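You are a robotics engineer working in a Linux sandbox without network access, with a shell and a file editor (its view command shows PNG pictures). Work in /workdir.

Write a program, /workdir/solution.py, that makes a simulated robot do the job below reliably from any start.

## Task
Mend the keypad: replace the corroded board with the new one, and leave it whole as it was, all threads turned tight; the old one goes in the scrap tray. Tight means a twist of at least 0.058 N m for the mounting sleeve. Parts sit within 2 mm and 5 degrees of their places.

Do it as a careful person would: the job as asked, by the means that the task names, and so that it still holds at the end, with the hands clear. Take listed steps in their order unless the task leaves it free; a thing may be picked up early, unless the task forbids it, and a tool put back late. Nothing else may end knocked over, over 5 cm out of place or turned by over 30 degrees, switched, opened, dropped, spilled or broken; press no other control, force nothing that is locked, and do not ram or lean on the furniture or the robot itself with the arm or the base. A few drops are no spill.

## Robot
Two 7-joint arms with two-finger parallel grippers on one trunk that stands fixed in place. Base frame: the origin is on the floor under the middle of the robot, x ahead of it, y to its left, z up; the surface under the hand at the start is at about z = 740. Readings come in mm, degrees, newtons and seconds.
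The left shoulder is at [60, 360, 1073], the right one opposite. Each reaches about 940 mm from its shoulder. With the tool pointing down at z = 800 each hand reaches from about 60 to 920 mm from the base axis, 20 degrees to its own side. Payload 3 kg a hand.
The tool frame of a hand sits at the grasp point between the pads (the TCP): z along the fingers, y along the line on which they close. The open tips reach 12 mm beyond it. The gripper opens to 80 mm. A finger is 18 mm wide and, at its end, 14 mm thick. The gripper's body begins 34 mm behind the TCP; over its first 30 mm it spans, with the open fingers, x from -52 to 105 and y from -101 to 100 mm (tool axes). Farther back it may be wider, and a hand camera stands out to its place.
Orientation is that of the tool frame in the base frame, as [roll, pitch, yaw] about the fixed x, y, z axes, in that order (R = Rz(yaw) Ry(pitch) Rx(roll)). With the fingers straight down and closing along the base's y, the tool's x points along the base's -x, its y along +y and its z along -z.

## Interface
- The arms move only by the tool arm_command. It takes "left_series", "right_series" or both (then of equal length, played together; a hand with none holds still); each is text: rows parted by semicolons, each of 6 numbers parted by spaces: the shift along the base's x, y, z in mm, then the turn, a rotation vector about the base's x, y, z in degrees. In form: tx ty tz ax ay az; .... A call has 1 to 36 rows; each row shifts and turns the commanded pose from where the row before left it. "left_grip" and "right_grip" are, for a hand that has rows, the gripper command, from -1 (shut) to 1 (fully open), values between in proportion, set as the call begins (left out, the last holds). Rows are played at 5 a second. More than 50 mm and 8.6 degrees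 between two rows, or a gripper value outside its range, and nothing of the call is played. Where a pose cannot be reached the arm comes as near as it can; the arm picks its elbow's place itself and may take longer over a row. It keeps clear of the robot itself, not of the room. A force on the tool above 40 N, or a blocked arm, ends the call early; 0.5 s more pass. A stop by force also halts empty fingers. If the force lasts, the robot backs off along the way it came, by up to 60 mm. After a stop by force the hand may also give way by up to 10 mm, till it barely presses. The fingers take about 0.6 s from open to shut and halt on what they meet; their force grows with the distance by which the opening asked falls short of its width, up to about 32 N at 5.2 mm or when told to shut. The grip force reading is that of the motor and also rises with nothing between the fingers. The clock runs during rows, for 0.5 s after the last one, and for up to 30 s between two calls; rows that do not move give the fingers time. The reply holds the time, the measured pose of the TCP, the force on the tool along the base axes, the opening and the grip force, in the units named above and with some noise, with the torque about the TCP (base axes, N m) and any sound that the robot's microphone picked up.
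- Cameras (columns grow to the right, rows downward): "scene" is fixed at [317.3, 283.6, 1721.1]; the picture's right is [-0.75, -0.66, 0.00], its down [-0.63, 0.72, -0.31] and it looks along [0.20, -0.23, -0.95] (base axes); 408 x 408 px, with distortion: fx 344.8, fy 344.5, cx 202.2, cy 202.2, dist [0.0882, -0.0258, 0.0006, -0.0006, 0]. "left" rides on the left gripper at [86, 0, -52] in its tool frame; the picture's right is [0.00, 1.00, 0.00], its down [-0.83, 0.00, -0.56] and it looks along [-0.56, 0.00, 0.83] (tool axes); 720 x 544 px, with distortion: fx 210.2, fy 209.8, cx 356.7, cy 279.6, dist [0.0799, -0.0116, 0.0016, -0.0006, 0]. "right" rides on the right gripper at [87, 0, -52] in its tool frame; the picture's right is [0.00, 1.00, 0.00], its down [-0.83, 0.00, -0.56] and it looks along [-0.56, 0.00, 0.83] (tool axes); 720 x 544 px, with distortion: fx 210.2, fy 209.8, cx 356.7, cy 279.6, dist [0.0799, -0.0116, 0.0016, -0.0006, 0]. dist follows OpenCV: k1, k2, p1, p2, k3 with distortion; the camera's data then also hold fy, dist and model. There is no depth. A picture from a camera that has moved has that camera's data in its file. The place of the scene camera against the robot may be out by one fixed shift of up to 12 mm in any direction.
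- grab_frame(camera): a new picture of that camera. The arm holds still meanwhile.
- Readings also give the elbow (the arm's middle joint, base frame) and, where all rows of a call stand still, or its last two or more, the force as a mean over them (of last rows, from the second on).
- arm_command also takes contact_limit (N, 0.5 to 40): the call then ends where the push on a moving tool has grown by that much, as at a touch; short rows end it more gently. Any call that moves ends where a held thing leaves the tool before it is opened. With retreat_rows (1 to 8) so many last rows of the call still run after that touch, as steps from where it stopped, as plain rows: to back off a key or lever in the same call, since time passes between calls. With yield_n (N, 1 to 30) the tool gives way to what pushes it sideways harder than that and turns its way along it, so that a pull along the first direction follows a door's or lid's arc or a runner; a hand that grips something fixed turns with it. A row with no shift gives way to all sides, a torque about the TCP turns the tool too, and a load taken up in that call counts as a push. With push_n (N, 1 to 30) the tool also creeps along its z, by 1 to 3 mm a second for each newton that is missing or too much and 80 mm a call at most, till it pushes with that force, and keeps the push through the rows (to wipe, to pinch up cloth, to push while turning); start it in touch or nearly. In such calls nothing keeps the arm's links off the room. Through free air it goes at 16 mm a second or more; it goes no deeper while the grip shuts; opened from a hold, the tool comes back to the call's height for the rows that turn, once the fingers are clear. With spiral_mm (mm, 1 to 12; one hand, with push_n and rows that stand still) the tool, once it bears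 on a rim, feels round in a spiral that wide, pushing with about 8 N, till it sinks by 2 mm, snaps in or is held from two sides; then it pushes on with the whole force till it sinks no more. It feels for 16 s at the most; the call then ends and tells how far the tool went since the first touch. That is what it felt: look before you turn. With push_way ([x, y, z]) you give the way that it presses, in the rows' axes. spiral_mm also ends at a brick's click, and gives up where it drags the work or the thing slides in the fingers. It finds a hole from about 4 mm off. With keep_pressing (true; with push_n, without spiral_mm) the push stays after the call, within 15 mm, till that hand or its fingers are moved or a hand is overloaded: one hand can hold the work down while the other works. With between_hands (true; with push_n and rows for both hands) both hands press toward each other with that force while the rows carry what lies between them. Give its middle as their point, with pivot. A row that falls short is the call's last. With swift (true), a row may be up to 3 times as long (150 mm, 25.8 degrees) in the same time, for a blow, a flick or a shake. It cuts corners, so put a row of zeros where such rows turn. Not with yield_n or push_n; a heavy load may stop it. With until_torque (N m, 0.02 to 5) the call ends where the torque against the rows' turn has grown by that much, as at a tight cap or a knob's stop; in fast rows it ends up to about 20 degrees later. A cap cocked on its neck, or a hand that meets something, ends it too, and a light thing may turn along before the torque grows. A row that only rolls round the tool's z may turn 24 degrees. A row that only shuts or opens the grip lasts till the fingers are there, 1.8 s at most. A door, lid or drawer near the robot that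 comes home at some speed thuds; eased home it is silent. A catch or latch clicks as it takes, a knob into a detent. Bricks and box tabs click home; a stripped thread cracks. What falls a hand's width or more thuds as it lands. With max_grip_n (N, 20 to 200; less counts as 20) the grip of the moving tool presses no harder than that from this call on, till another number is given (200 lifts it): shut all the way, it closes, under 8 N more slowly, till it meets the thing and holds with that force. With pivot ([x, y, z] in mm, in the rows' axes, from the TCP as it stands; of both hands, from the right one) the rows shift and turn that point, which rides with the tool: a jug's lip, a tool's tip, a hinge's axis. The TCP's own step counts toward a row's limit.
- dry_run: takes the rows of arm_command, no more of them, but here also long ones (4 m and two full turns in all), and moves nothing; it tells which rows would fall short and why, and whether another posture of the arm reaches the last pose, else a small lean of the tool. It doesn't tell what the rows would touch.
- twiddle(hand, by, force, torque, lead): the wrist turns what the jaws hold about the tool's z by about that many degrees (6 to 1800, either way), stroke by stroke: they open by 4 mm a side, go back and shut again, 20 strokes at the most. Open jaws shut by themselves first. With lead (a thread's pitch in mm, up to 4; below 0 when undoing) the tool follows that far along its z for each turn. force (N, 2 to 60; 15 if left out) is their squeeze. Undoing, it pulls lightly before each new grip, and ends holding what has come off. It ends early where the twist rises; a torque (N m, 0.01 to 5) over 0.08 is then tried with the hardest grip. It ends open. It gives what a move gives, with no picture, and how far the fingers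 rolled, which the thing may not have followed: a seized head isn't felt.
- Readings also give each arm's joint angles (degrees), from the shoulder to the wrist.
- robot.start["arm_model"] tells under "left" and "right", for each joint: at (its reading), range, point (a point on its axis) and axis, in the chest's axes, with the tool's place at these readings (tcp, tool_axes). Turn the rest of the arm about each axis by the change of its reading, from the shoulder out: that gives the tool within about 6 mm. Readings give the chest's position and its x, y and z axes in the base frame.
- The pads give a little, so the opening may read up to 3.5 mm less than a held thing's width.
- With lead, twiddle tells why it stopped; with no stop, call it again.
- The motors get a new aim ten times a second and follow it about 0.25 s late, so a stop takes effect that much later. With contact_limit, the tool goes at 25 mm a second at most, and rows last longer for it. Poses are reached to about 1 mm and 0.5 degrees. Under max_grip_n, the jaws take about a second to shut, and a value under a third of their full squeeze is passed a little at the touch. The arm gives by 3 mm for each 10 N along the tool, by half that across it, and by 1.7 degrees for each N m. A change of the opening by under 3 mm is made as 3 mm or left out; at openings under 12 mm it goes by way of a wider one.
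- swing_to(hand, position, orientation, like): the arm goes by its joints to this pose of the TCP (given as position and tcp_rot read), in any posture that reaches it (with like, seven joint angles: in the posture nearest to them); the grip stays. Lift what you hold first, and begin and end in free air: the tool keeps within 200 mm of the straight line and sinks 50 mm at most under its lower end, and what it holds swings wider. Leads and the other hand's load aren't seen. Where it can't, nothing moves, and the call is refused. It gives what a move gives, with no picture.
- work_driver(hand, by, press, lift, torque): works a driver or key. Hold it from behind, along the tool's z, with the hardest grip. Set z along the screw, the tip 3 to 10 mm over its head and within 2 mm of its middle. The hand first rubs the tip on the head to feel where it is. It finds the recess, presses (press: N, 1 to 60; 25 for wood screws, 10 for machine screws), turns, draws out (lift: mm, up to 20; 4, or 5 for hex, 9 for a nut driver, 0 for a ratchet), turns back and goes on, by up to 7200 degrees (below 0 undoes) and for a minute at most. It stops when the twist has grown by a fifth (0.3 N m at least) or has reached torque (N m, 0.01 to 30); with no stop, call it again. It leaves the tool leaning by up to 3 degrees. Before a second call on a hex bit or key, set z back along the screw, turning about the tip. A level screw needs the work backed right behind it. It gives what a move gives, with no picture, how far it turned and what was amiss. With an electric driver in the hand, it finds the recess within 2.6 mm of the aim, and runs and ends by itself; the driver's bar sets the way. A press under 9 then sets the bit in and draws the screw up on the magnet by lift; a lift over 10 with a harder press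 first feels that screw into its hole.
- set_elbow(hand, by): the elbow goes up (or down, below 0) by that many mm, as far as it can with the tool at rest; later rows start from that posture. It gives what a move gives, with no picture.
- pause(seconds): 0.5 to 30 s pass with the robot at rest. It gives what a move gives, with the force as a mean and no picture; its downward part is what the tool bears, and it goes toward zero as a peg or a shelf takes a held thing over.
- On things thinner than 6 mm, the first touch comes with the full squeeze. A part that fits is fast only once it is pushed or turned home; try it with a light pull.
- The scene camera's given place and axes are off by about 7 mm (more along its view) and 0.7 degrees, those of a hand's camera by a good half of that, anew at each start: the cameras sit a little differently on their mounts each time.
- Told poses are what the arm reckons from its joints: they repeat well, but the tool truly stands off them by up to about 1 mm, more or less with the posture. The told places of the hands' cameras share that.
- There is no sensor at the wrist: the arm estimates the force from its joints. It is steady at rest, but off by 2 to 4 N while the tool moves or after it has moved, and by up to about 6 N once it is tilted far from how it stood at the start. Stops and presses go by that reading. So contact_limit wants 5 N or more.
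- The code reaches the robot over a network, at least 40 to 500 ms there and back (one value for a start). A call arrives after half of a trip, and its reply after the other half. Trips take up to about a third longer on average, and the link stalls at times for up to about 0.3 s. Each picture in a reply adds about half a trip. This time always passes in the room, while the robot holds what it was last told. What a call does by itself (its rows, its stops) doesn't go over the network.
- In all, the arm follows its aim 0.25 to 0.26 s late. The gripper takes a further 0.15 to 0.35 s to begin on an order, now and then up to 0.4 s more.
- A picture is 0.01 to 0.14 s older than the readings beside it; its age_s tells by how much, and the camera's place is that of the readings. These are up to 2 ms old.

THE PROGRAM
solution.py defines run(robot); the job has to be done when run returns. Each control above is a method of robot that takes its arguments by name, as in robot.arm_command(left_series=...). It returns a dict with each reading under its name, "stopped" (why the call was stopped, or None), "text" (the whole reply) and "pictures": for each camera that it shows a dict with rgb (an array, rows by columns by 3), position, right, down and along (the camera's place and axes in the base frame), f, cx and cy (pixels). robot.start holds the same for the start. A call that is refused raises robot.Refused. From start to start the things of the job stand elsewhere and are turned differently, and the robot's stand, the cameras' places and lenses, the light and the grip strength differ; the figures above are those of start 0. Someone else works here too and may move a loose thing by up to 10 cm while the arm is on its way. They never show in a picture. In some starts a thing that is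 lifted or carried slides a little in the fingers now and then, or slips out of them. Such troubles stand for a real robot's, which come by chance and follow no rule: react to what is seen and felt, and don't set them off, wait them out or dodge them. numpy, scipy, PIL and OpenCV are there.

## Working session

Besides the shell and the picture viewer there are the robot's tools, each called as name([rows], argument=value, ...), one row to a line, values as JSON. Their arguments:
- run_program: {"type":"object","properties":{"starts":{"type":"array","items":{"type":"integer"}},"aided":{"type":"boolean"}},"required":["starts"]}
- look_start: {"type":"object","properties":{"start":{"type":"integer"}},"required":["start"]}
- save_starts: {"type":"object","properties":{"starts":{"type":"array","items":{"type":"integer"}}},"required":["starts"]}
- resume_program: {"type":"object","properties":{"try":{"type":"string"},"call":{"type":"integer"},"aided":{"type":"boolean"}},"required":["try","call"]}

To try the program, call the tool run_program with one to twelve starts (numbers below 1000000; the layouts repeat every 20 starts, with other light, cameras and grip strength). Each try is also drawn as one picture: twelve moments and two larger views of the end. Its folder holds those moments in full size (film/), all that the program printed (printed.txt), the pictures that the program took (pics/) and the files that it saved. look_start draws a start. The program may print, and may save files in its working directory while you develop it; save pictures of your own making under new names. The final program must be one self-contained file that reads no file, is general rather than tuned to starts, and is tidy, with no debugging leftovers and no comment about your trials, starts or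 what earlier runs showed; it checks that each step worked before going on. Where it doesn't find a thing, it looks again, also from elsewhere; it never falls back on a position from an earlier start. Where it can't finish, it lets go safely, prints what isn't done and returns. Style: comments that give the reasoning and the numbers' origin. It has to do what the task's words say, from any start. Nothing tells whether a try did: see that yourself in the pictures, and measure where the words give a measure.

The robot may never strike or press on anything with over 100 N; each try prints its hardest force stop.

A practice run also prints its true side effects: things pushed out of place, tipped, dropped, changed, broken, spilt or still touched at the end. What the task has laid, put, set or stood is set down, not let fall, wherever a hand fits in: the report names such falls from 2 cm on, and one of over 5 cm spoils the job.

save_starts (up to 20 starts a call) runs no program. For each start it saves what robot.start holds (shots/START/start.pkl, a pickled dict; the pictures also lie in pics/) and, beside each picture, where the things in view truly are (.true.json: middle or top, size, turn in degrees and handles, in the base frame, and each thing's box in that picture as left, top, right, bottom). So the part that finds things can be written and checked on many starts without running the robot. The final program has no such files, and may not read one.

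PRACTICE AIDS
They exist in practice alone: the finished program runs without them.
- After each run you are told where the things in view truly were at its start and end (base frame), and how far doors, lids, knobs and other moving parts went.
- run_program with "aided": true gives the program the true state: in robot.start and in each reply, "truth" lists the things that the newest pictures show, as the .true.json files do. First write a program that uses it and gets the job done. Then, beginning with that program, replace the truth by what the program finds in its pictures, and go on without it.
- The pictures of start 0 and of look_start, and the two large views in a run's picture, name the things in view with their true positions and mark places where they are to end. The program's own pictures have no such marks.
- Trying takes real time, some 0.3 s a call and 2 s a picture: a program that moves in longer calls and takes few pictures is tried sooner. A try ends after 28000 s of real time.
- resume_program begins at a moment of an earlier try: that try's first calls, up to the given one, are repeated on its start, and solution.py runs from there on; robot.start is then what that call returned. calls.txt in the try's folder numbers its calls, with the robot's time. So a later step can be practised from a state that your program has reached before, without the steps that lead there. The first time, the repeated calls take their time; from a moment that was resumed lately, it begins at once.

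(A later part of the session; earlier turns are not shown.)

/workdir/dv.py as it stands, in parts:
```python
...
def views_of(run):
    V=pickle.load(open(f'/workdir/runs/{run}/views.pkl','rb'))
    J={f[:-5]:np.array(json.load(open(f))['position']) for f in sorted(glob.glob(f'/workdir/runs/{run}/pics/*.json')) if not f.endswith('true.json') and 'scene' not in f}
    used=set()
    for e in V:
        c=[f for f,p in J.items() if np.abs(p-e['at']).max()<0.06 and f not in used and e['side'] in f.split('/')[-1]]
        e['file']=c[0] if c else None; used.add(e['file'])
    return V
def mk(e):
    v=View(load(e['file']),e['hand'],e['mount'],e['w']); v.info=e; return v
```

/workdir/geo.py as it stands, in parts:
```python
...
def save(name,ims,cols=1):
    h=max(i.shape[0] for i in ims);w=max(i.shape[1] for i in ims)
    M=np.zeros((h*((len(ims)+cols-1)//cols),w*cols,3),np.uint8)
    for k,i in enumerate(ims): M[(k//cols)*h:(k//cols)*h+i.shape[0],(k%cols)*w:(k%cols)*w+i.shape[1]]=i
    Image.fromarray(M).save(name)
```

```bash
cd /workdir && sed -n '/===== take out the retainer/,$p' runs/009_start3/log.txt | cut -c1-330 | head -40; echo; sed -n '/===== take out the retainer/,$p' runs/009_start1/log.txt | cut -c1-330 | head -24
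```

```text
===== take out the retainer 162
163 t275 move<travel<rest<travel l r2  [498.8, 132.7, 829.0] y-0.4 w 38.6 g 0.1 F [0.1, 1.2, -2.1] M [-0.02, -0.14, 0.2] 
164 t279 move<travel<rest<travel l r11  [511.8, 497.2, 889.9] y-0.1 w 38.6 g 0.1 F [-0.9, 1.5, 0.6] M [-0.12, -0.1, 0.16] 
165 t282 move<travel<free_spot<g r r11 {'right_grip': 1.0} [514.2, 64.5, 940.9] y0.0 w 79.4 g 0.1 F [-1.0, -0.1, -0.4] M [-0.05, 0.04, -0.11] 
166 look 28 free_spot<g<remove_retainer<go r
   ## free_spot [-108. -285.   -0.] y-0.00 t[ 0. -0.]
167 t285 move<travel<look_at_housing<remove_retainer r r7 {'right_grip': 0.5} [645.3, 29.6, 807.1] y0.0 w 59.5 g 0.0 F [0.4, 0.7, 0.1] M [-0.24, 0.14, 0.04] 
168 look 29 look_at_housing<remove_retainer<go r
   ## track_panel True [645.33  99.06 740.82] y0.19 t[0. 0.] q0.77
169 t287 move<travel<take<action r r1  [644.6, 29.2, 828.4] y0.1 w 59.5 g 0.1 F [-0.5, 0.1, -0.5] M [-0.01, 0.1, -0.02] 
170 t290 move<travel<take<action r r13 {'right_grip': -0.18} [643.2, 53.2, 800.1] y90.1 w 32.5 g 0.0 F [-1.8, 0.2, -0.2] M [-0.09, -0.18, -0.03] 
171 look 30 take<action<attempt<park r
   ## recognise retainer exp [645.57  29.06 757.82] y0.19 t[0. 0.] got [645.08  29.43 757.8 ] y0.11 t[0. 0.] q0.88 T([645.0, 30.0, 762.0], 0.0, 0)
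172 t292 move<take<action<attempt r r1  [642.7, 53.4, 784.4] y90.1 w 32.5 g 0.1 F [0.9, -1.3, 0.4] M [-0.02, 0.14, -0.06] 
173 t294 move<feel<take<action r r5 {'contact_limit': 8} [643.0, 53.1, 772.2] y90.0 w 32.5 g 0.0 F [-1.3, -1.8, 1.8] M [-0.11, 0.11, 0.0] 
174 t295 shut<take<action<attempt r r1 {'max_grip_n': 200, 'right_grip': -1.0} [643.0, 53.3, 772.3] y90.0 w 21.1 g 38.7 F [-1.1, -0.9, 1.4] M [-0.08, 0.13, -0.04] 
175 t297 move<feel<lift<action r r6 {'contact_limit': 15} [642.1, 52.4, 788.8] y90.0 w 21.1 g 39.1 F [0.3, 0.3, -6.2] M [-0.31, 0.17, 0.02] 
176 t298 move<lift<action<attempt r r1  [642.4, 52.8, 801.6] y90.1 w 21.1 g 39.1 F [0.5, 0.3, -5.7] M [-0.46, 0.09, -0.01] 
177 look 31 lift<action<attempt<park r
   ## in_hand retainer was [-24.72  -2.   -14.5 ] y-90.00 t[0. 0.] now [-23.68  -1.97 -13.53] y-90.06 t[2.5 0. ] abs [644.57  29.29 788.39] y0.05 t[-0.1  2.9] T([645.0, 30.0, 793.0], 0.0, 3)
178 t303 move<carry<set_down<action r r15  [536.2, -164.4, 779.3] y90.4 w 21.1 g 38.6 F [0.6, -1.4, -0.9] M [0.15, 0.07, -0.03] ['stops so far: 1, the hardest at 40 N', 'stopped in row 15 (right hand): the force on the tool passed its limit at 40 N (the readings are from after the stop); the commanded pose is now the measured on
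179 t304 move<feel<attempt<park r r24 {'contact_limit': 6.0} [536.6, -164.8, 779.4] y90.5 w 21.1 g 39.4 F [0.0, -0.4, -4.2] M [-0.03, 0.02, 0.04] ['stops so far: 1, the hardest at 40 N', "stopped in row 2 (right hand): the force on the tool changed by as much as was asked; the commanded pose now lies on the row's line, as far al
180 t306 open<let_go<attempt<park r r1 {'right_grip': -0.25} [537.0, -164.7, 779.8] y90.5 w 30.0 g 0.4 F [0.7, 0.0, -0.7] M [-0.09, 0.04, -0.04] ['stops so far: 1, the hardest at 40 N']
181 t307 move<let_go<attempt<park r r2  [536.8, -164.6, 807.3] y90.5 w 30.0 g 0.1 F [0.5, 0.1, -0.8] M [-0.12, 0.18, 0.05] ['stops so far: 1, the hardest at 40 N']
182 t308 move<travel<take<action r r1  [536.5, -164.7, 828.0] y90.5 w 30.0 g 0.1 F [-0.5, 1.2, -0.5] M [-0.13, 0.06, -0.02] ['stops so far: 1, the hardest at 40 N']
183 t310 move<travel<take<action r r8 {'right_grip': -0.18} [642.0, 53.0, 799.4] y90.1 w 33.1 g 0.0 F [-0.5, 0.1, -0.5] M [-0.05, 0.0, 0.02] ['stops so far: 1, the hardest at 40 N']
184 look 32 take<action<attempt<park r
   ## recognise retainer exp [645.08  29.43 757.8 ] y0.11 t[0. 0.] got None q0.07 T([540.0, -184.0, 758.0], 11.0, 3)
185 t312 move<travel<seek<g r r1  [642.6, 52.8, 828.7] y90.1 w 33.1 g 0.0 F [0.5, -0.2, -0.7] M [-0.07, 0.29, -0.01] ['stops so far: 1, the hardest at 40 N']
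186 t316 move<travel<seek<g r r12 {'right_grip': 1.0} [594.2, 29.6, 910.2] y-0.1 w 80.0 g 0.1 F [-1.1, 0.4, -0.6] M [-0.12, 0.14, -0.01] ['stops so far: 1, the hardest at 40 N']
187 look 33 seek<g<take<action r
   ## seek retainer [ 540.7  -183.75  753.46] y10.75 t[-3.1 -0.1] T([540.0, -184.0, 758.0], 11.0, 3)
188 t320 move<travel<take<action r r14 {'right_grip': -0.18} [531.1, -161.1, 793.1] y100.8 w 33.2 g 0.0 F [0.3, 0.0, -0.6] M [0.11, 0.24, 0.19] ['stops so far: 1, the hardest at 40 N']
189 look 34 take<action<attempt<park r
   ## recognise retainer exp [ 540.7  -183.75  753.46] y10.75 t[-3.1 -0.1] got [ 540.19 -183.67  753.33] y10.65 t[-2.9 -0.3] q0.86 T([540.0, -184.0, 758.0], 11.0, 3)
190 t322 move<take<action<attempt r r1  [531.9, -160.8, 779.5] y100.7 w 33.2 g 0.1 F [-1.7, 0.6, -0.1] M [-0.17, 0.02, 0.07] ['stops so far: 1, the hardest at 40 N']
191 t323 move<feel<take<action r r5 {'contact_limit': 8} [531.7, -161.0, 774.6] y100.7 w 33.2 g 0.1 F [0.3, 1.1, 0.3] M [-0.1, 0.18, 0.23] ['stops so far: 1, the hardest at 40 N', "stopped in row 4 (right hand): the force on the tool changed by as much as was asked; the commanded pose now lies on the row's line, as far along as 
192 t325 open<let_go<attempt<park r r1 {'right_grip': 0.06} [531.8, -160.9, 774.6] y100.7 w 42.2 g 0.1 F [1.2, 1.1, -0.8] M [-0.25, 0.15, 0.09] ['stops so far: 1, the hardest at 40 N']
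193 t326 move<let_go<attempt<park r r2  [531.7, -161.0, 803.3] y100.7 w 42.2 g 0.2 F [0.7, 0.5, -1.0] M [-0.12, 0.05, -0.04] ['stops so far: 1, the hardest at 40 N']
194 t328 move<travel<take<action r r1 {'right_grip': -0.18} [530.5, -161.6, 795.0] y100.7 w 33.2 g 0.0 F [-1.1, 0.2, -0.7] M [-0.15, -0.03, 0.04] ['stops so far: 1, the hardest at 40 N']

===== take out the retainer 169
170 t265 move<travel<rest<travel l r2  [480.2, 66.4, 827.9] y-3.3 w 38.6 g 0.1 F [-1.1, 0.8, -1.8] M [0.01, -0.01, -0.06] ['stops so far: 1, the hardest at 48 N']
171 t268 move<travel<rest<travel l r12  [459.1, 451.0, 888.2] y0.2 w 38.6 g 0.0 F [-0.3, -1.0, -1.7] M [0.09, -0.08, -0.08] ['stops so far: 1, the hardest at 48 N']
172 t271 move<travel<free_spot<g r r11 {'right_grip': 1.0} [462.0, 14.3, 939.2] y-0.1 w 79.9 g 0.0 F [3.4, -1.4, -0.5] M [0.14, 0.35, -0.04] ['stops so far: 1, the hardest at 48 N']
173 look 28 free_spot<g<remove_retainer<go r
   ## free_spot [-188.  -70.   -0.] y0.00 t[ 0. -0.]
174 t274 move<travel<look_at_housing<remove_retainer r r7 {'right_grip': 0.5} [593.0, -20.4, 805.5] y-0.1 w 60.1 g 0.0 F [2.9, 1.3, 0.4] M [-0.17, 0.39, 0.01] ['stops so far: 1, the hardest at 48 N']
175 look 29 look_at_housing<remove_retainer<go r
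   ## track_panel True [594.38  49.54 739.88] y0.26 t[0. 0.] q0.93
176 t275 move<travel<take<action r r1  [592.3, -20.7, 827.7] y-0.1 w 60.1 g 0.0 F [4.0, -0.7, -0.2] M [0.07, 0.43, -0.01] ['stops so far: 1, the hardest at 48 N']
177 t279 move<travel<take<action r r13 {'right_grip': -0.18} [590.1, 4.1, 797.5] y89.8 w 33.0 g 0.0 F [2.2, 1.0, -0.1] M [-0.13, 0.2, -0.09] ['stops so far: 1, the hardest at 48 N']
178 look 30 take<action<attempt<park r
   ## recognise retainer exp [594.7  -20.46 756.88] y0.26 t[0. 0.] got [594.13 -20.12 757.08] y0.15 t[-0.  0.] q0.91 T([595.0, -19.0, 762.0], 0.0, 0)
179 t280 move<take<action<attempt r r1  [589.1, 4.1, 783.1] y89.7 w 33.0 g 0.0 F [2.1, -1.0, 0.5] M [0.09, 0.2, 0.08] ['stops so far: 1, the hardest at 48 N']
180 t282 move<feel<take<action r r5 {'contact_limit': 8} [589.6, 4.0, 779.9] y89.7 w 33.0 g 0.1 F [1.8, -1.3, 1.4] M [0.1, 0.27, 0.04] ['stops so far: 1, the hardest at 48 N', "stopped in row 4 (right hand): the force on the tool changed by as much as was asked; the commanded pose now lies on the row's line, as far along as the 
181 t283 open<let_go<attempt<park r r1 {'right_grip': 0.05} [589.5, 4.0, 780.0] y89.7 w 41.9 g 0.1 F [2.1, -1.1, 0.1] M [0.04, 0.31, 0.03] ['stops so far: 1, the hardest at 48 N']
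182 t284 move<let_go<attempt<park r r2  [589.3, 3.7, 808.1] y89.7 w 42.0 g 0.1 F [2.3, 0.1, -2.5] M [0.06, 0.28, -0.16] ['stops so far: 1, the hardest at 48 N']
183 t285 move<travel<take<action r r1 {'right_grip': -0.18} [589.2, 3.6, 798.0] y89.7 w 33.0 g 0.1 F [3.1, 0.4, 1.8] M [0.0, 0.3, 0.04] ['stops so far: 1, the hardest at 48 N']
184 look 31 take<action<attempt<park r
   ## recognise retainer exp [594.13 -20.12 757.08] y0.15 t[-0.  0.] got [594.15 -19.93 757.21] y0.21 t[-0. -0.] q0.95 T([595.0, -19.0, 762.0], 0.0, 0)
185 t287 move<take<action<attempt r r1  [589.5, 4.7, 783.0] y89.7 w 33.0 g 0.0 F [4.0, -1.8, 1.1] M [0.24, 0.36, 0.04] ['stops so far: 1, the hardest at 48 N']
186 t288 move<feel<take<action r r5 {'contact_limit': 8} [589.6, 3.8, 779.9] y89.7 w 32.9 g 0.2 F [0.8, 0.3, 0.7] M [0.01, 0.01, 0.06] ['stops so far: 1, the hardest at 48 N', "stopped in row 4 (right hand): the force on the tool changed by as much as was asked; the commanded pose now lies on the row's line, as far along as the 
187 t289 open<let_go<attempt<park r r1 {'right_grip': 0.05} [589.6, 3.8, 780.0] y89.7 w 41.9 g 0.0 F [0.8, 0.3, 0.2] M [0.01, -0.01, 0.07] ['stops so far: 1, the hardest at 48 N']
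188 t291 move<let_go<attempt<park r r2  [589.4, 4.6, 807.7] y89.7 w 41.9 g 0.1 F [3.2, -2.1, -0.7] M [0.14, 0.34, -0.05] ['stops so far: 1, the hardest at 48 N']
```

View /workdir/runs/009_start3/film.png

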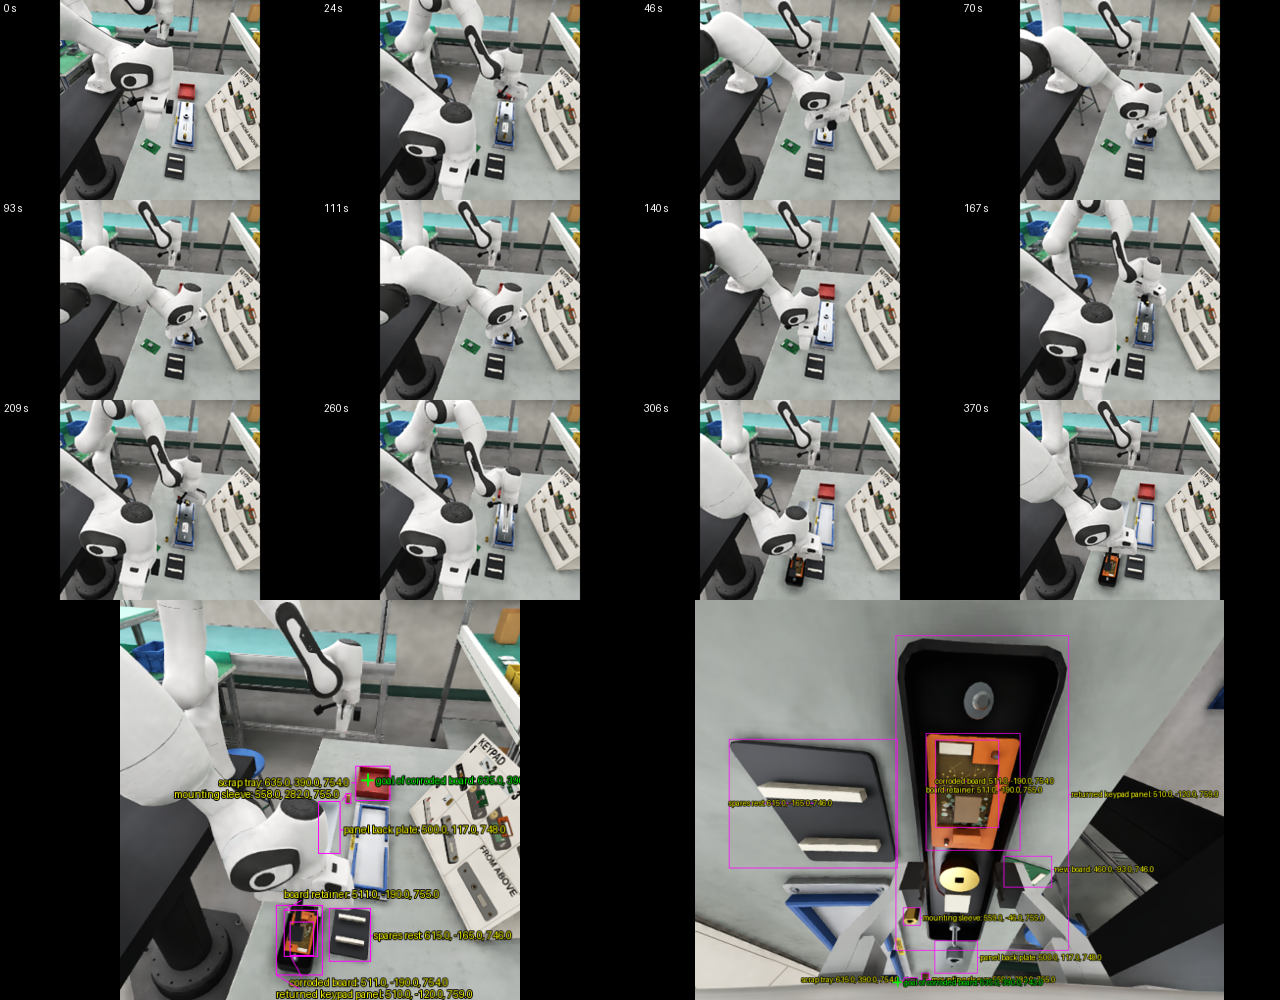

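```bash
cd /workdir && cat > t17.py <<'E'
from dv import *
ims=[]
for run,ks in(('009_start3',(29,30,31)),('009_start1',(29,30,31))):
    V=views_of(run)
    for k in ks:
        v=mk(V[k]); im=np.clip(255*(np.maximum(v.image,0)/255)**0.75,0,255).astype(np.uint8)[160:440,200:520]
        ims.append(cv2.resize(im,None,fx=2.2,fy=2.2,interpolation=cv2.INTER_CUBIC))
save('pics/a.png',ims,3)
E
python t17.py; ls pics | head -50
```

```text
a.png
b.png
c.png
m_l0.png
m_l12.png
m_l18.png
m_l6.png
m_r0.png
m_r12.png
m_r18.png
m_r6.png
m_s0.png
```

View /workdir/pics/a.png

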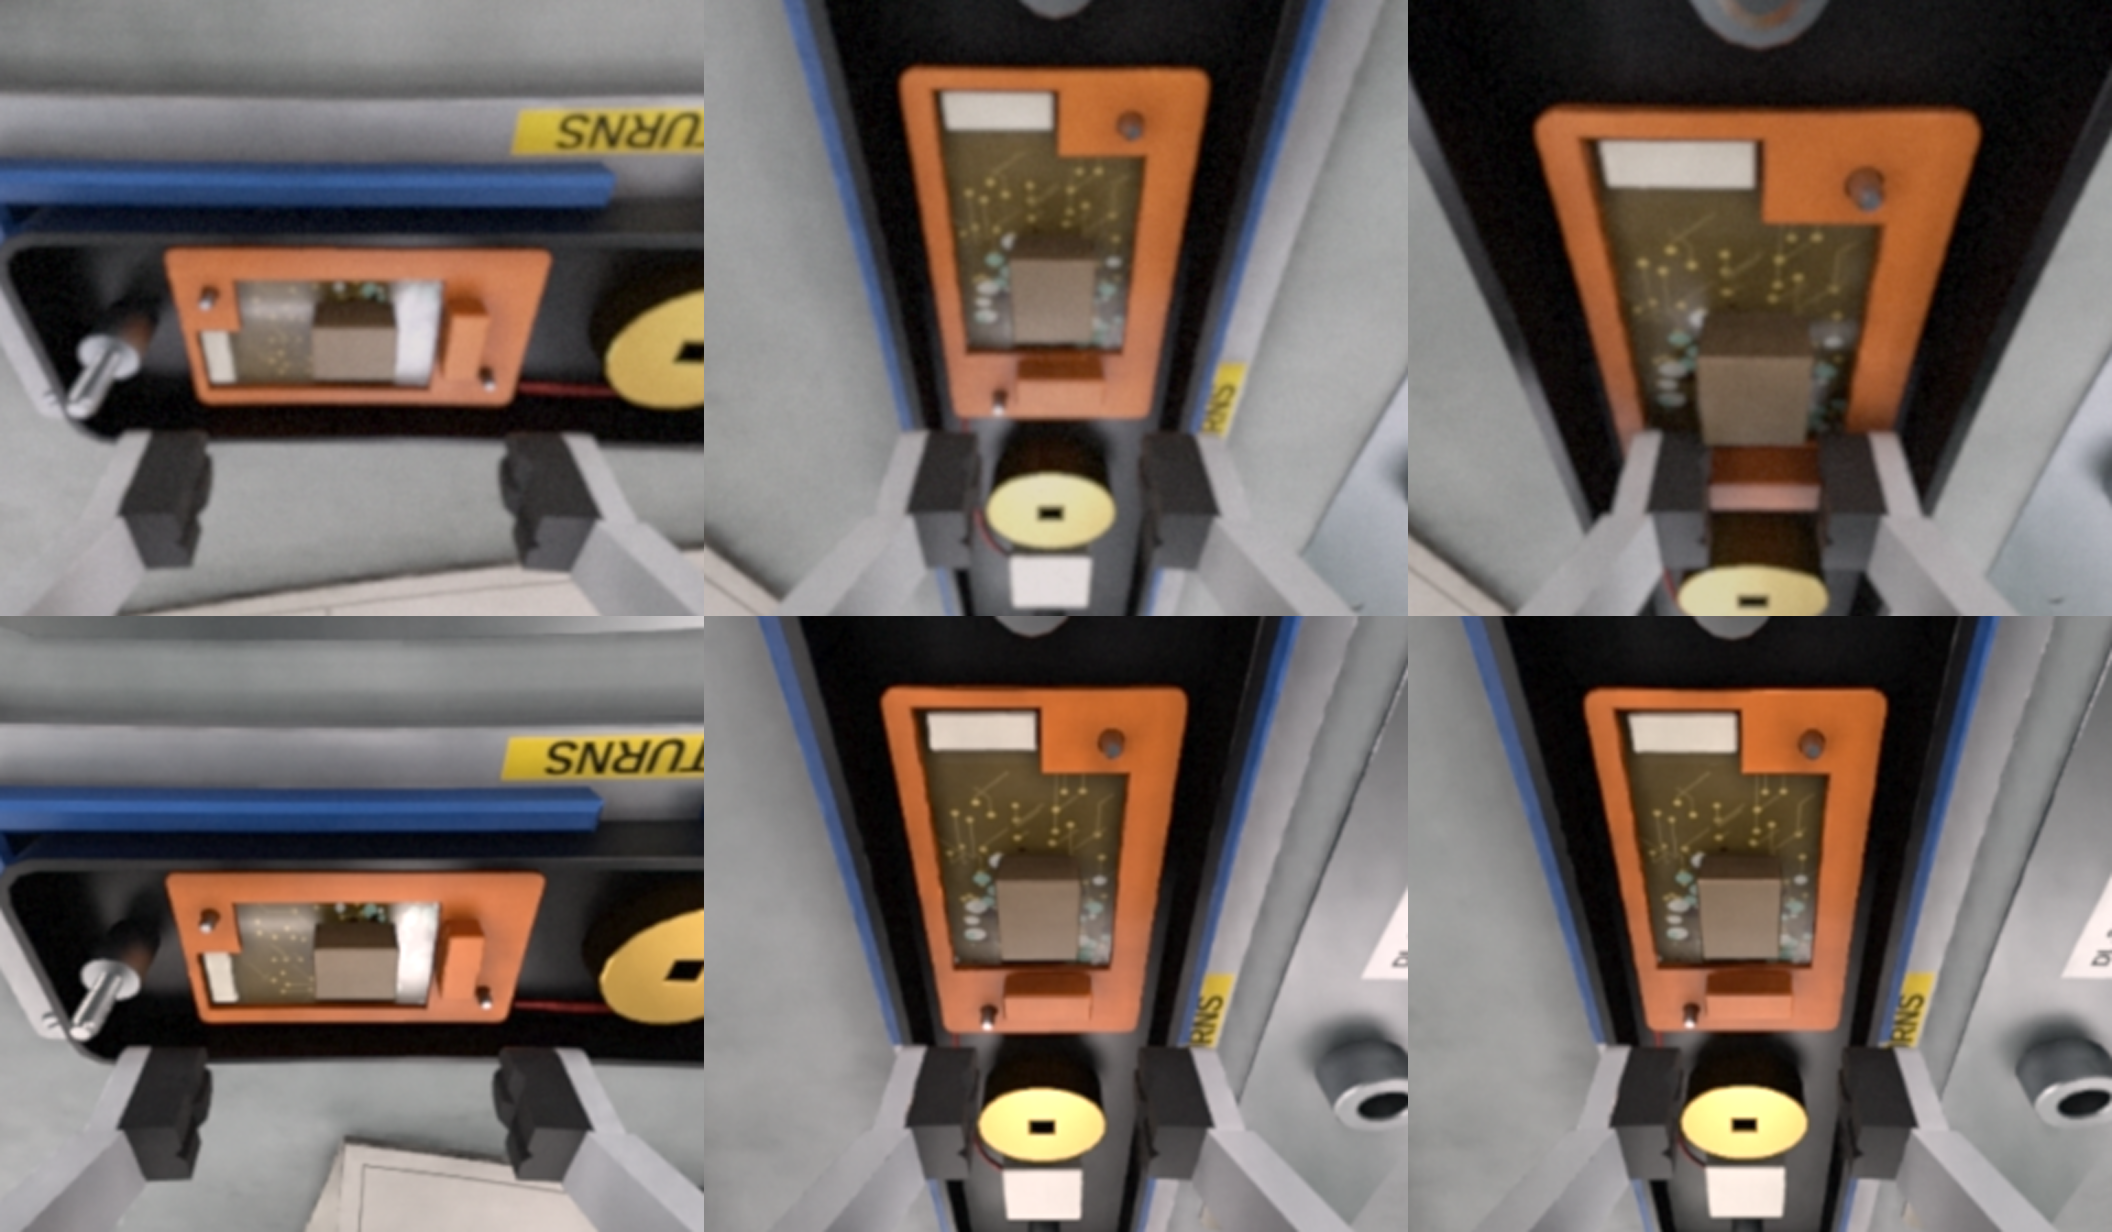

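```bash
cd /workdir && sed -n '/===== take out the retainer/,$p' runs/009_start2/log.txt | cut -c1-420 | sed -n '9,22p'; grep -n "slipped\|48 N" runs/009_start1/log.txt | head -3 | cut -c1-200; grep -h "sound\|click\|thud" runs/009_start*/log.txt | cut -c1-400 | head; python - <<'E'
from dv import *
V=views_of('009_start1')
import itertools
best=[]
for k in (0,1,2,3,4):
    print(k,V[k]['tag'],V[k]['hand'][:3,3])
E
ls start0/pics
```

```text
   ## track_panel True [545.54 150.04 740.83] y0.02 t[0. 0.] q0.93
165 t237 move<travel<take<action r r1  [544.2, 78.8, 832.0] y0.1 w 59.6 g 0.1 F [-0.6, 0.4, -1.2] M [-0.05, -0.14, -0.01] 
166 t240 move<travel<take<action r r13 {'right_grip': -0.18} [544.0, 101.9, 802.7] y90.4 w 32.6 g 0.0 F [-1.5, 3.2, 2.0] M [-0.35, -0.29, -0.04] 
167 look 28 take<action<attempt<park r
   ## recognise retainer exp [545.57  80.04 757.83] y0.02 t[0. 0.] got [545.74  80.41 757.4 ] y-0.08 t[-0.  0.] q0.91 T([545.0, 80.0, 762.0], 0.0, 0)
168 t241 move<take<action<attempt r r1  [544.0, 102.0, 786.6] y90.3 w 32.6 g 0.1 F [-2.2, 1.1, 1.2] M [-0.07, -0.19, 0.11] 
169 t243 move<feel<take<action r r5 {'contact_limit': 8} [543.9, 102.2, 774.1] y90.3 w 32.6 g 0.0 F [-2.2, 1.2, 1.9] M [-0.25, -0.33, -0.06] 
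170 t244 shut<take<action<attempt r r1 {'max_grip_n': 200, 'right_grip': -1.0} [543.4, 102.4, 774.0] y90.3 w 20.9 g 40.9 F [-3.5, 1.3, 1.7] M [-0.16, -0.38, -0.08] 
171 t246 move<feel<lift<action r r6 {'contact_limit': 15} [544.3, 101.5, 790.2] y90.3 w 20.7 g 41.5 F [-2.9, 2.1, -3.4] M [-0.45, -0.4, -0.02] 
172 t246 move<lift<action<attempt r r1  [543.8, 102.3, 805.3] y90.2 w 20.7 g 41.1 F [-2.4, 2.3, -5.3] M [-0.31, -0.51, -0.17] 
173 look 29 lift<action<attempt<park r
   ## in_hand retainer was [-23.2   -2.   -16.67] y-90.00 t[0. 0.] now [-22.87  -2.05 -12.57] y-90.00 t[8.9 0.1] abs [546.9   78.85 792.92] y0.30 t[-0.   9.1] T([547.0, 79.0, 797.0], 0.0, 9)
174 t248 move<carry<set_down<action r r12  [533.9, 99.9, 810.8] y88.9 w 20.7 g 41.2 F [2.6, 0.1, -0.9] M [-0.07, -0.47, 0.06] ['heard: pop', 'stops so far: 1, the hardest at 59 N', 'stopped in row 3 (right hand): the force on the tool passed its limit at 59 N (the readings are from after the stop); the commanded pose is now the measured one']
175 t250 move<feel<attempt<park r r24 {'contact_limit': 6.0} [532.2, 100.5, 794.8] y88.8 w 20.7 g 41.0 F [-2.0, 1.5, 1.5] M [-0.09, -0.24, 0.14] ['stops so far: 1, the hardest at 59 N', "stopped in row 6 (right hand): the force on the tool changed by as much as was asked; the commanded pose now lies on the row's line, as far along as the tool got"]
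147:134 t222 move<carry<set_down<action l r10  [581.4, 165.1, 825.9] y40.6 w 0.0 g 29.7 F [0.3, -0.9, 0.1] M [0.13, 0.06, -0.07] ['stops so far: 1, the hardest at 48 N', 'stopped in row 4 (left hand):
148:135 t224 open<let_go<attempt<park l r1 {'left_grip': -0.78} [579.6, 167.8, 824.2] y40.7 w 9.9 g 0.0 F [-1.1, -0.7, -0.4] M [0.18, -0.12, -0.04] ['stops so far: 1, the hardest at 48 N']
149:136 t225 move<let_go<attempt<park l r2  [579.6, 167.6, 852.1] y40.7 w 9.9 g 0.2 F [-1.1, -0.7, -1.9] M [0.18, -0.21, -0.07] ['stops so far: 1, the hardest at 48 N']
0 find_pads<survey<go [419.86 239.5  979.53]
1 find_pads<survey<go [ 419.19 -240.34  979.88]
2 survey<go [419.88 239.36 979.67]
3 calibrate<g<survey<go [533.46 105.43 869.94]
4 calibrate<g<survey<go [594.24 162.79 839.04]
000_left.json
000_left.png
000_right.json
000_right.png
000_scene.json
000_scene.png
```

```bash
cd /workdir && sed -n '/===== take off the left/,/===== take off the back/p' runs/009_start1/log.txt | cut -c1-300 | sed -n '5,18p;50,90p'
```

```text
85 look 16 free_spot<g<unscrew<go l
   ## free_spot [-87. 185.  -0.] y0.00 t[ 0. -0.]
86 t144 move<travel<take<unscrew l r6 {'left_grip': -0.38} [592.3, 160.8, 817.7] y0.1 w 25.3 g 0.0 F [0.7, 0.0, -1.3] M [0.09, 0.01, -0.09] 
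87 look 17 take<unscrew<go l
   ## recognise left sleeve exp [593.56 161.21 769.05] y0.29 t[-0.  0.] got [594.74 161.71 769.82] y-1.40 t[ 0. -0.] q0.91 T([594.0, 162.0, 784.0], 0.0, 0)
88 t145 move<take<unscrew<go l r1  [593.6, 161.0, 803.3] y-1.3 w 25.3 g 0.1 F [-1.2, 0.2, -1.0] M [0.01, -0.16, -0.07] 
89 t147 move<feel<take<unscrew l r5 {'contact_limit': 8} [593.7, 160.7, 790.4] y-1.3 w 25.3 g 0.1 F [0.3, -0.5, 0.2] M [0.09, 0.05, 0.0] 
90 t148 shut<take<unscrew<go l r1 {'max_grip_n': 200, 'left_grip': -1.0} [593.8, 161.4, 790.4] y-1.2 w 13.9 g 38.0 F [-2.3, 1.0, -1.2] M [0.24, -0.21, -0.05] 
91 t150 open<unscrew<go l r1 {'left_grip': -0.4} [594.2, 160.7, 790.3] y-1.2 w 23.9 g 0.1 F [0.6, -0.6, -2.3] M [0.04, 0.08, -0.08] 
92 t152 roll<unscrew<go l r7  [594.0, 161.4, 789.8] y-121.5 w 23.9 g 0.0 F [-0.6, -1.2, -1.7] M [0.25, -0.05, 0.0] 
93 t153 move<unscrew<go l r1  [594.1, 161.4, 790.0] y-121.3 w 23.9 g 0.1 F [-0.2, -0.7, -1.7] M [0.18, -0.02, -0.03] 
94 t154 shut<unscrew<go l r1 {'max_grip_n': 200, 'left_grip': -1.0} [594.2, 161.4, 789.9] y-121.3 w 13.9 g 37.4 F [0.4, -0.3, -1.5] M [-0.02, -0.06, -0.03] 
95 t157 roll<unscrew<go l r9  [594.4, 161.6, 790.5] y59.1 w 13.9 g 38.2 F [1.0, 1.4, -1.9] M [0.15, -0.08, -0.16] 
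96 t158 open<unscrew<go l r1 {'left_grip': -0.4} [594.0, 160.4, 791.4] y58.6 w 23.8 g 0.0 F [0.1, -0.1, -1.7] M [0.09, 0.0, -0.14] 
128 t214 move<unscrew<go l r1  [594.8, 161.8, 796.0] y-121.3 w 23.8 g 0.1 F [-0.2, -0.3, -0.5] M [0.1, -0.06, -0.21] 
129 t215 shut<unscrew<go l r1 {'max_grip_n': 200, 'left_grip': -1.0} [594.9, 161.8, 796.0] y-121.3 w 13.9 g 38.3 F [-0.2, -0.2, -0.3] M [0.1, -0.06, -0.22] 
130 t218 roll<unscrew<go l r9  [594.1, 160.8, 796.4] y58.8 w 13.9 g 37.9 F [-2.0, 1.0, -2.1] M [0.16, -0.16, -0.09] 
131 t219 move<feel<lift<action l r5 {'contact_limit': 15} [594.5, 159.7, 812.0] y58.6 w 13.2 g 37.6 F [-1.8, 2.0, -3.2] M [-0.11, -0.03, -0.07] 
132 t220 move<lift<action<attempt l r1  [594.5, 159.7, 811.5] y58.6 w 13.2 g 38.5 F [-0.8, 2.0, -3.4] M [-0.13, -0.09, -0.07] 
133 look 18 lift<action<attempt<park l
   ## in_hand left sleeve was [  0.    0.  -20.5] y-0.00 t[0. 0.] now None abs None T([595.0, 161.0, 792.0], 0.0, 0)
134 t222 move<carry<set_down<action l r10  [581.4, 165.1, 825.9] y40.6 w 0.0 g 29.7 F [0.3, -0.9, 0.1] M [0.13, 0.06, -0.07] ['stops so far: 1, the hardest at 48 N', 'stopped in row 4 (left hand): the force on the tool passed its limit at 48 N (the readings are from after the stop); the commanded po
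135 t224 open<let_go<attempt<park l r1 {'left_grip': -0.78} [579.6, 167.8, 824.2] y40.7 w 9.9 g 0.0 F [-1.1, -0.7, -0.4] M [0.18, -0.12, -0.04] ['stops so far: 1, the hardest at 48 N']
136 t225 move<let_go<attempt<park l r2  [579.6, 167.6, 852.1] y40.7 w 9.9 g 0.2 F [-1.1, -0.7, -1.9] M [0.18, -0.21, -0.07] ['stops so far: 1, the hardest at 48 N']
137 t227 move<travel<take<action l r7 {'left_grip': -0.38} [592.2, 164.2, 819.7] y-1.2 w 25.1 g 0.0 F [-0.7, -0.9, -0.7] M [0.14, -0.01, -0.02] ['stops so far: 1, the hardest at 48 N']
138 look 19 take<action<attempt<park l
   ## recognise left sleeve exp [594.74 161.71 773.62] y58.60 t[ 0. -0.] got [593.94 162.64 773.72] y55.38 t[-0.  0.] q0.85 T([595.0, 163.0, 787.0], -7.0, 0)
139 t228 move<take<action<attempt l r1  [591.7, 164.5, 805.1] y-4.5 w 25.1 g 0.0 F [-0.4, -0.4, -0.1] M [0.14, 0.01, -0.08] ['stops so far: 1, the hardest at 48 N']
140 t230 move<feel<take<action l r5 {'contact_limit': 8} [591.7, 165.0, 792.3] y-4.4 w 25.1 g 0.1 F [-0.7, -1.3, 0.6] M [0.16, 0.04, -0.05] ['stops so far: 1, the hardest at 48 N']
141 t231 shut<take<action<attempt l r1 {'max_grip_n': 200, 'left_grip': -1.0} [591.3, 162.9, 792.0] y-4.7 w 13.9 g 37.7 F [-0.6, -3.0, -0.4] M [-0.05, -0.06, -0.09] ['stops so far: 1, the hardest at 48 N']
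142 t233 move<feel<lift<action l r5 {'contact_limit': 15} [591.1, 164.9, 805.8] y-4.4 w 13.9 g 38.1 F [0.8, -0.8, -2.5] M [0.17, 0.09, -0.02] ['stops so far: 1, the hardest at 48 N']
143 t234 move<lift<action<attempt l r1  [591.1, 164.8, 805.6] y-4.4 w 13.9 g 38.1 F [0.9, -0.6, -2.6] M [0.16, 0.08, 0.0] ['stops so far: 1, the hardest at 48 N']
144 look 20 lift<action<attempt<park l
   ## in_hand left sleeve was [  2.05   0.   -18.27] y60.00 t[0. 0.] now [  2.01  -0.1  -18.81] y60.02 t[-0.8  0. ] abs [593.94 164.92 786.7 ] y55.64 t[-0.5 -0.3] T([594.0, 165.0, 801.0], -4.0, 0)
145 t236 move<carry<set_down<action l r8  [501.8, 236.7, 768.1] y-0.2 w 13.9 g 37.8 F [-0.1, -0.5, -0.4] M [0.22, 0.09, -0.05] ['stops so far: 1, the hardest at 48 N']
146 look 21 set_down<action<attempt<park l
   ## in_hand left sleeve was [  2.01  -0.1  -18.81] y60.02 t[-0.8  0. ] now [  1.67  -0.14 -18.54] y59.87 t[-1.  -0.3] abs [504.06 236.87 749.46] y59.66 t[ 0.1 -0.8] T([505.0, 237.0, 763.0], 0.0, 1)
147 t238 move<set_down<action<attempt l r1  [502.6, 235.7, 762.7] y0.3 w 13.9 g 38.4 F [-1.6, -0.8, -1.3] M [0.23, 0.02, -0.06] ['stops so far: 1, the hardest at 48 N']
148 t239 move<feel<set_down<action l r4 {'contact_limit': 6.0} [502.1, 235.9, 759.7] y0.3 w 13.9 g 37.5 F [-1.8, -0.1, -0.3] M [0.06, 0.09, -0.08] ['stops so far: 1, the hardest at 48 N', "stopped in row 3 (left hand): the force on the tool changed by as much as was asked; the commanded pose now lie
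149 t241 open<let_go<set_down<action l r1 {'left_grip': -0.43} [502.2, 236.0, 759.7] y0.3 w 23.0 g 0.1 F [-1.1, 0.2, -1.0] M [0.09, 0.12, -0.06] ['stops so far: 1, the hardest at 48 N']
150 t242 move<let_go<set_down<action l r2  [501.8, 236.6, 787.3] y0.3 w 23.0 g 0.1 F [-1.1, -0.9, -1.8] M [0.25, -0.06, -0.12] ['stops so far: 1, the hardest at 48 N']
151 look 22 confirm<action<attempt<park l
   ## recognise left sleeve exp [504.15 236.24 741.12] y60.17 t[0. 0.] got [505.16 236.39 740.59] y62.25 t[0. 0.] q0.91 T([505.0, 236.0, 755.0], 0.0, 0)
===== take off the back plate 151
```

```bash
cd /workdir && sed -n '/===== take off the left/,/===== take off the back/p' runs/009_start1/log.txt | cut -c1-300 | sed -n '13,52p' | awk '{print $1,$3}' > /tmp/a; sed -n '/===== take off the left/,/===== take off the back/p' runs/009_start1/log.txt | sed -n '13,52p' | grep -o "\[[0-9. ,-]*\] y[-0-9.]* w [0-9.]* g [0-9.]* F \[[^]]*\]" | paste /tmp/a - | sed 's/<unscrew<go//'; sed -n '/===== take off the right/,/===== take off the left/p' runs/009_start0/log.txt | grep "shut<unscrew" | grep -o "\[[0-9. ,-]*\] y[-0-9.]* w [0-9.]* g [0-9.]* F \[[^]]*\]"; sed -n '90,96p' runs/009_start1/calls.txt | cut -c1-600
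```

```text
91 open	[594.2, 160.7, 790.3] y-1.2 w 23.9 g 0.1 F [0.6, -0.6, -2.3]
92 roll	[594.0, 161.4, 789.8] y-121.5 w 23.9 g 0.0 F [-0.6, -1.2, -1.7]
93 move	[594.1, 161.4, 790.0] y-121.3 w 23.9 g 0.1 F [-0.2, -0.7, -1.7]
94 shut	[594.2, 161.4, 789.9] y-121.3 w 13.9 g 37.4 F [0.4, -0.3, -1.5]
95 roll	[594.4, 161.6, 790.5] y59.1 w 13.9 g 38.2 F [1.0, 1.4, -1.9]
96 open	[594.0, 160.4, 791.4] y58.6 w 23.8 g 0.0 F [0.1, -0.1, -1.7]
97 roll	[593.9, 162.0, 791.3] y-121.7 w 23.8 g 0.0 F [-0.4, 0.4, -3.0]
98 move	[594.2, 162.2, 791.4] y-121.3 w 23.8 g 0.0 F [-0.1, -1.3, -1.6]
99 shut	[594.5, 162.2, 791.2] y-121.3 w 13.9 g 38.3 F [0.8, -2.7, -1.7]
100 roll	[594.3, 161.1, 791.5] y58.6 w 13.9 g 37.8 F [-2.2, 1.8, -2.2]
101 open	[594.8, 160.5, 791.6] y58.6 w 23.8 g 0.1 F [-1.5, 0.9, -1.8]
102 roll	[594.4, 161.8, 792.1] y-121.7 w 23.8 g 0.1 F [-0.6, -0.7, -1.7]
103 move	[594.3, 162.0, 791.6] y-121.2 w 23.8 g 0.1 F [-0.2, -1.1, -1.5]
104 shut	[594.3, 162.0, 791.7] y-121.2 w 13.9 g 38.4 F [-0.3, -1.4, -1.8]
105 roll	[594.3, 161.8, 792.2] y58.9 w 13.9 g 37.7 F [-2.0, 2.7, -2.5]
106 open	[595.0, 160.7, 793.4] y58.8 w 23.8 g 0.0 F [0.1, -0.4, -2.2]
107 roll	[594.9, 162.0, 792.7] y-121.6 w 23.8 g 0.1 F [-0.9, 0.1, -1.6]
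108 move	[594.8, 161.9, 792.5] y-121.1 w 23.8 g 0.1 F [-0.3, 0.3, -3.1]
109 shut	[594.8, 162.0, 792.6] y-121.6 w 13.9 g 38.4 F [-0.8, -1.4, -2.6]
110 roll	[594.5, 161.6, 793.1] y58.7 w 13.9 g 37.7 F [-2.7, 1.4, -0.6]
111 open	[594.8, 160.5, 793.3] y58.7 w 23.8 g 0.0 F [-1.3, -0.5, -1.9]
112 roll	[594.2, 161.6, 794.0] y-121.8 w 23.8 g 0.1 F [0.1, -0.6, -1.6]
113 move	[594.3, 162.0, 793.8] y-121.2 w 23.8 g 0.0 F [-0.8, -0.6, -1.2]
114 shut	[594.6, 161.9, 793.8] y-121.2 w 13.9 g 38.2 F [-0.1, -2.0, -1.5]
115 roll	[594.5, 161.7, 794.3] y58.8 w 13.9 g 38.6 F [-1.5, 1.8, -1.8]
116 open	[594.7, 160.7, 794.2] y58.5 w 23.8 g 0.1 F [-0.2, -0.5, -2.1]
117 roll	[594.4, 162.0, 794.7] y-121.6 w 23.8 g 0.1 F [-0.9, -0.5, -1.5]
118 move	[594.2, 161.9, 794.4] y-121.4 w 23.8 g 0.0 F [-1.0, 0.0, -0.7]
119 shut	[594.4, 161.8, 794.4] y-121.5 w 13.9 g 38.0 F [0.0, 0.0, -0.2]
120 roll	[594.4, 161.7, 794.9] y58.6 w 13.9 g 38.1 F [-0.7, 2.5, -2.8]
121 open	[594.4, 160.2, 795.6] y58.5 w 23.8 g 0.1 F [-1.4, -0.3, -0.7]
122 roll	[594.3, 162.1, 795.5] y-122.0 w 23.8 g 0.0 F [-1.1, -1.4, -1.7]
123 move	[594.5, 162.4, 795.6] y-121.5 w 23.8 g 0.2 F [-1.3, -0.8, -1.9]
124 shut	[594.6, 162.3, 795.6] y-121.5 w 13.9 g 38.0 F [-0.5, -0.5, -2.1]
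125 roll	[594.6, 160.7, 796.0] y59.0 w 13.9 g 38.1 F [-1.9, 1.6, -1.5]
126 open	[594.8, 160.4, 796.1] y58.4 w 23.8 g 0.1 F [-0.7, 0.0, -2.4]
127 roll	[594.8, 161.5, 796.1] y-121.8 w 23.8 g 0.0 F [-0.8, 0.6, 0.1]
128 move	[594.8, 161.8, 796.0] y-121.3 w 23.8 g 0.1 F [-0.2, -0.3, -0.5]
129 shut	[594.9, 161.8, 796.0] y-121.3 w 13.9 g 38.3 F [-0.2, -0.2, -0.3]
130 roll	[594.1, 160.8, 796.4] y58.8 w 13.9 g 37.9 F [-2.0, 1.0, -2.1]
[644.0, -32.1, 790.6] y-60.5 w 13.8 g 32.3 F [-1.2, -0.7, 0.1]
[644.6, -32.3, 792.1] y-60.5 w 13.8 g 31.7 F [-0.9, -0.6, -0.7]
[644.5, -32.8, 792.2] y-60.7 w 13.8 g 31.8 F [-1.4, -1.4, 0.2]
[644.1, -32.1, 793.8] y-60.7 w 13.8 g 32.1 F [-1.7, -0.6, 0.2]
[644.3, -32.4, 795.0] y-60.4 w 13.8 g 32.3 F [-2.9, -0.5, 1.3]
[644.2, -32.2, 795.7] y-60.5 w 13.8 g 32.0 F [-2.1, 0.6, 0.1]
[644.4, -32.8, 796.3] y-60.6 w 13.8 g 31.5 F [-1.4, -0.5, 0.0]
[644.2, -32.8, 797.4] y-60.6 w 13.5 g 31.7 F [-2.1, 0.4, 0.1]
90 148.3 s arm_command
91 149.6 s arm_command
92 152.0 s arm_command
93 153.0 s arm_command
94 154.3 s arm_command
95 156.8 s arm_command
96 158.1 s arm_command
```

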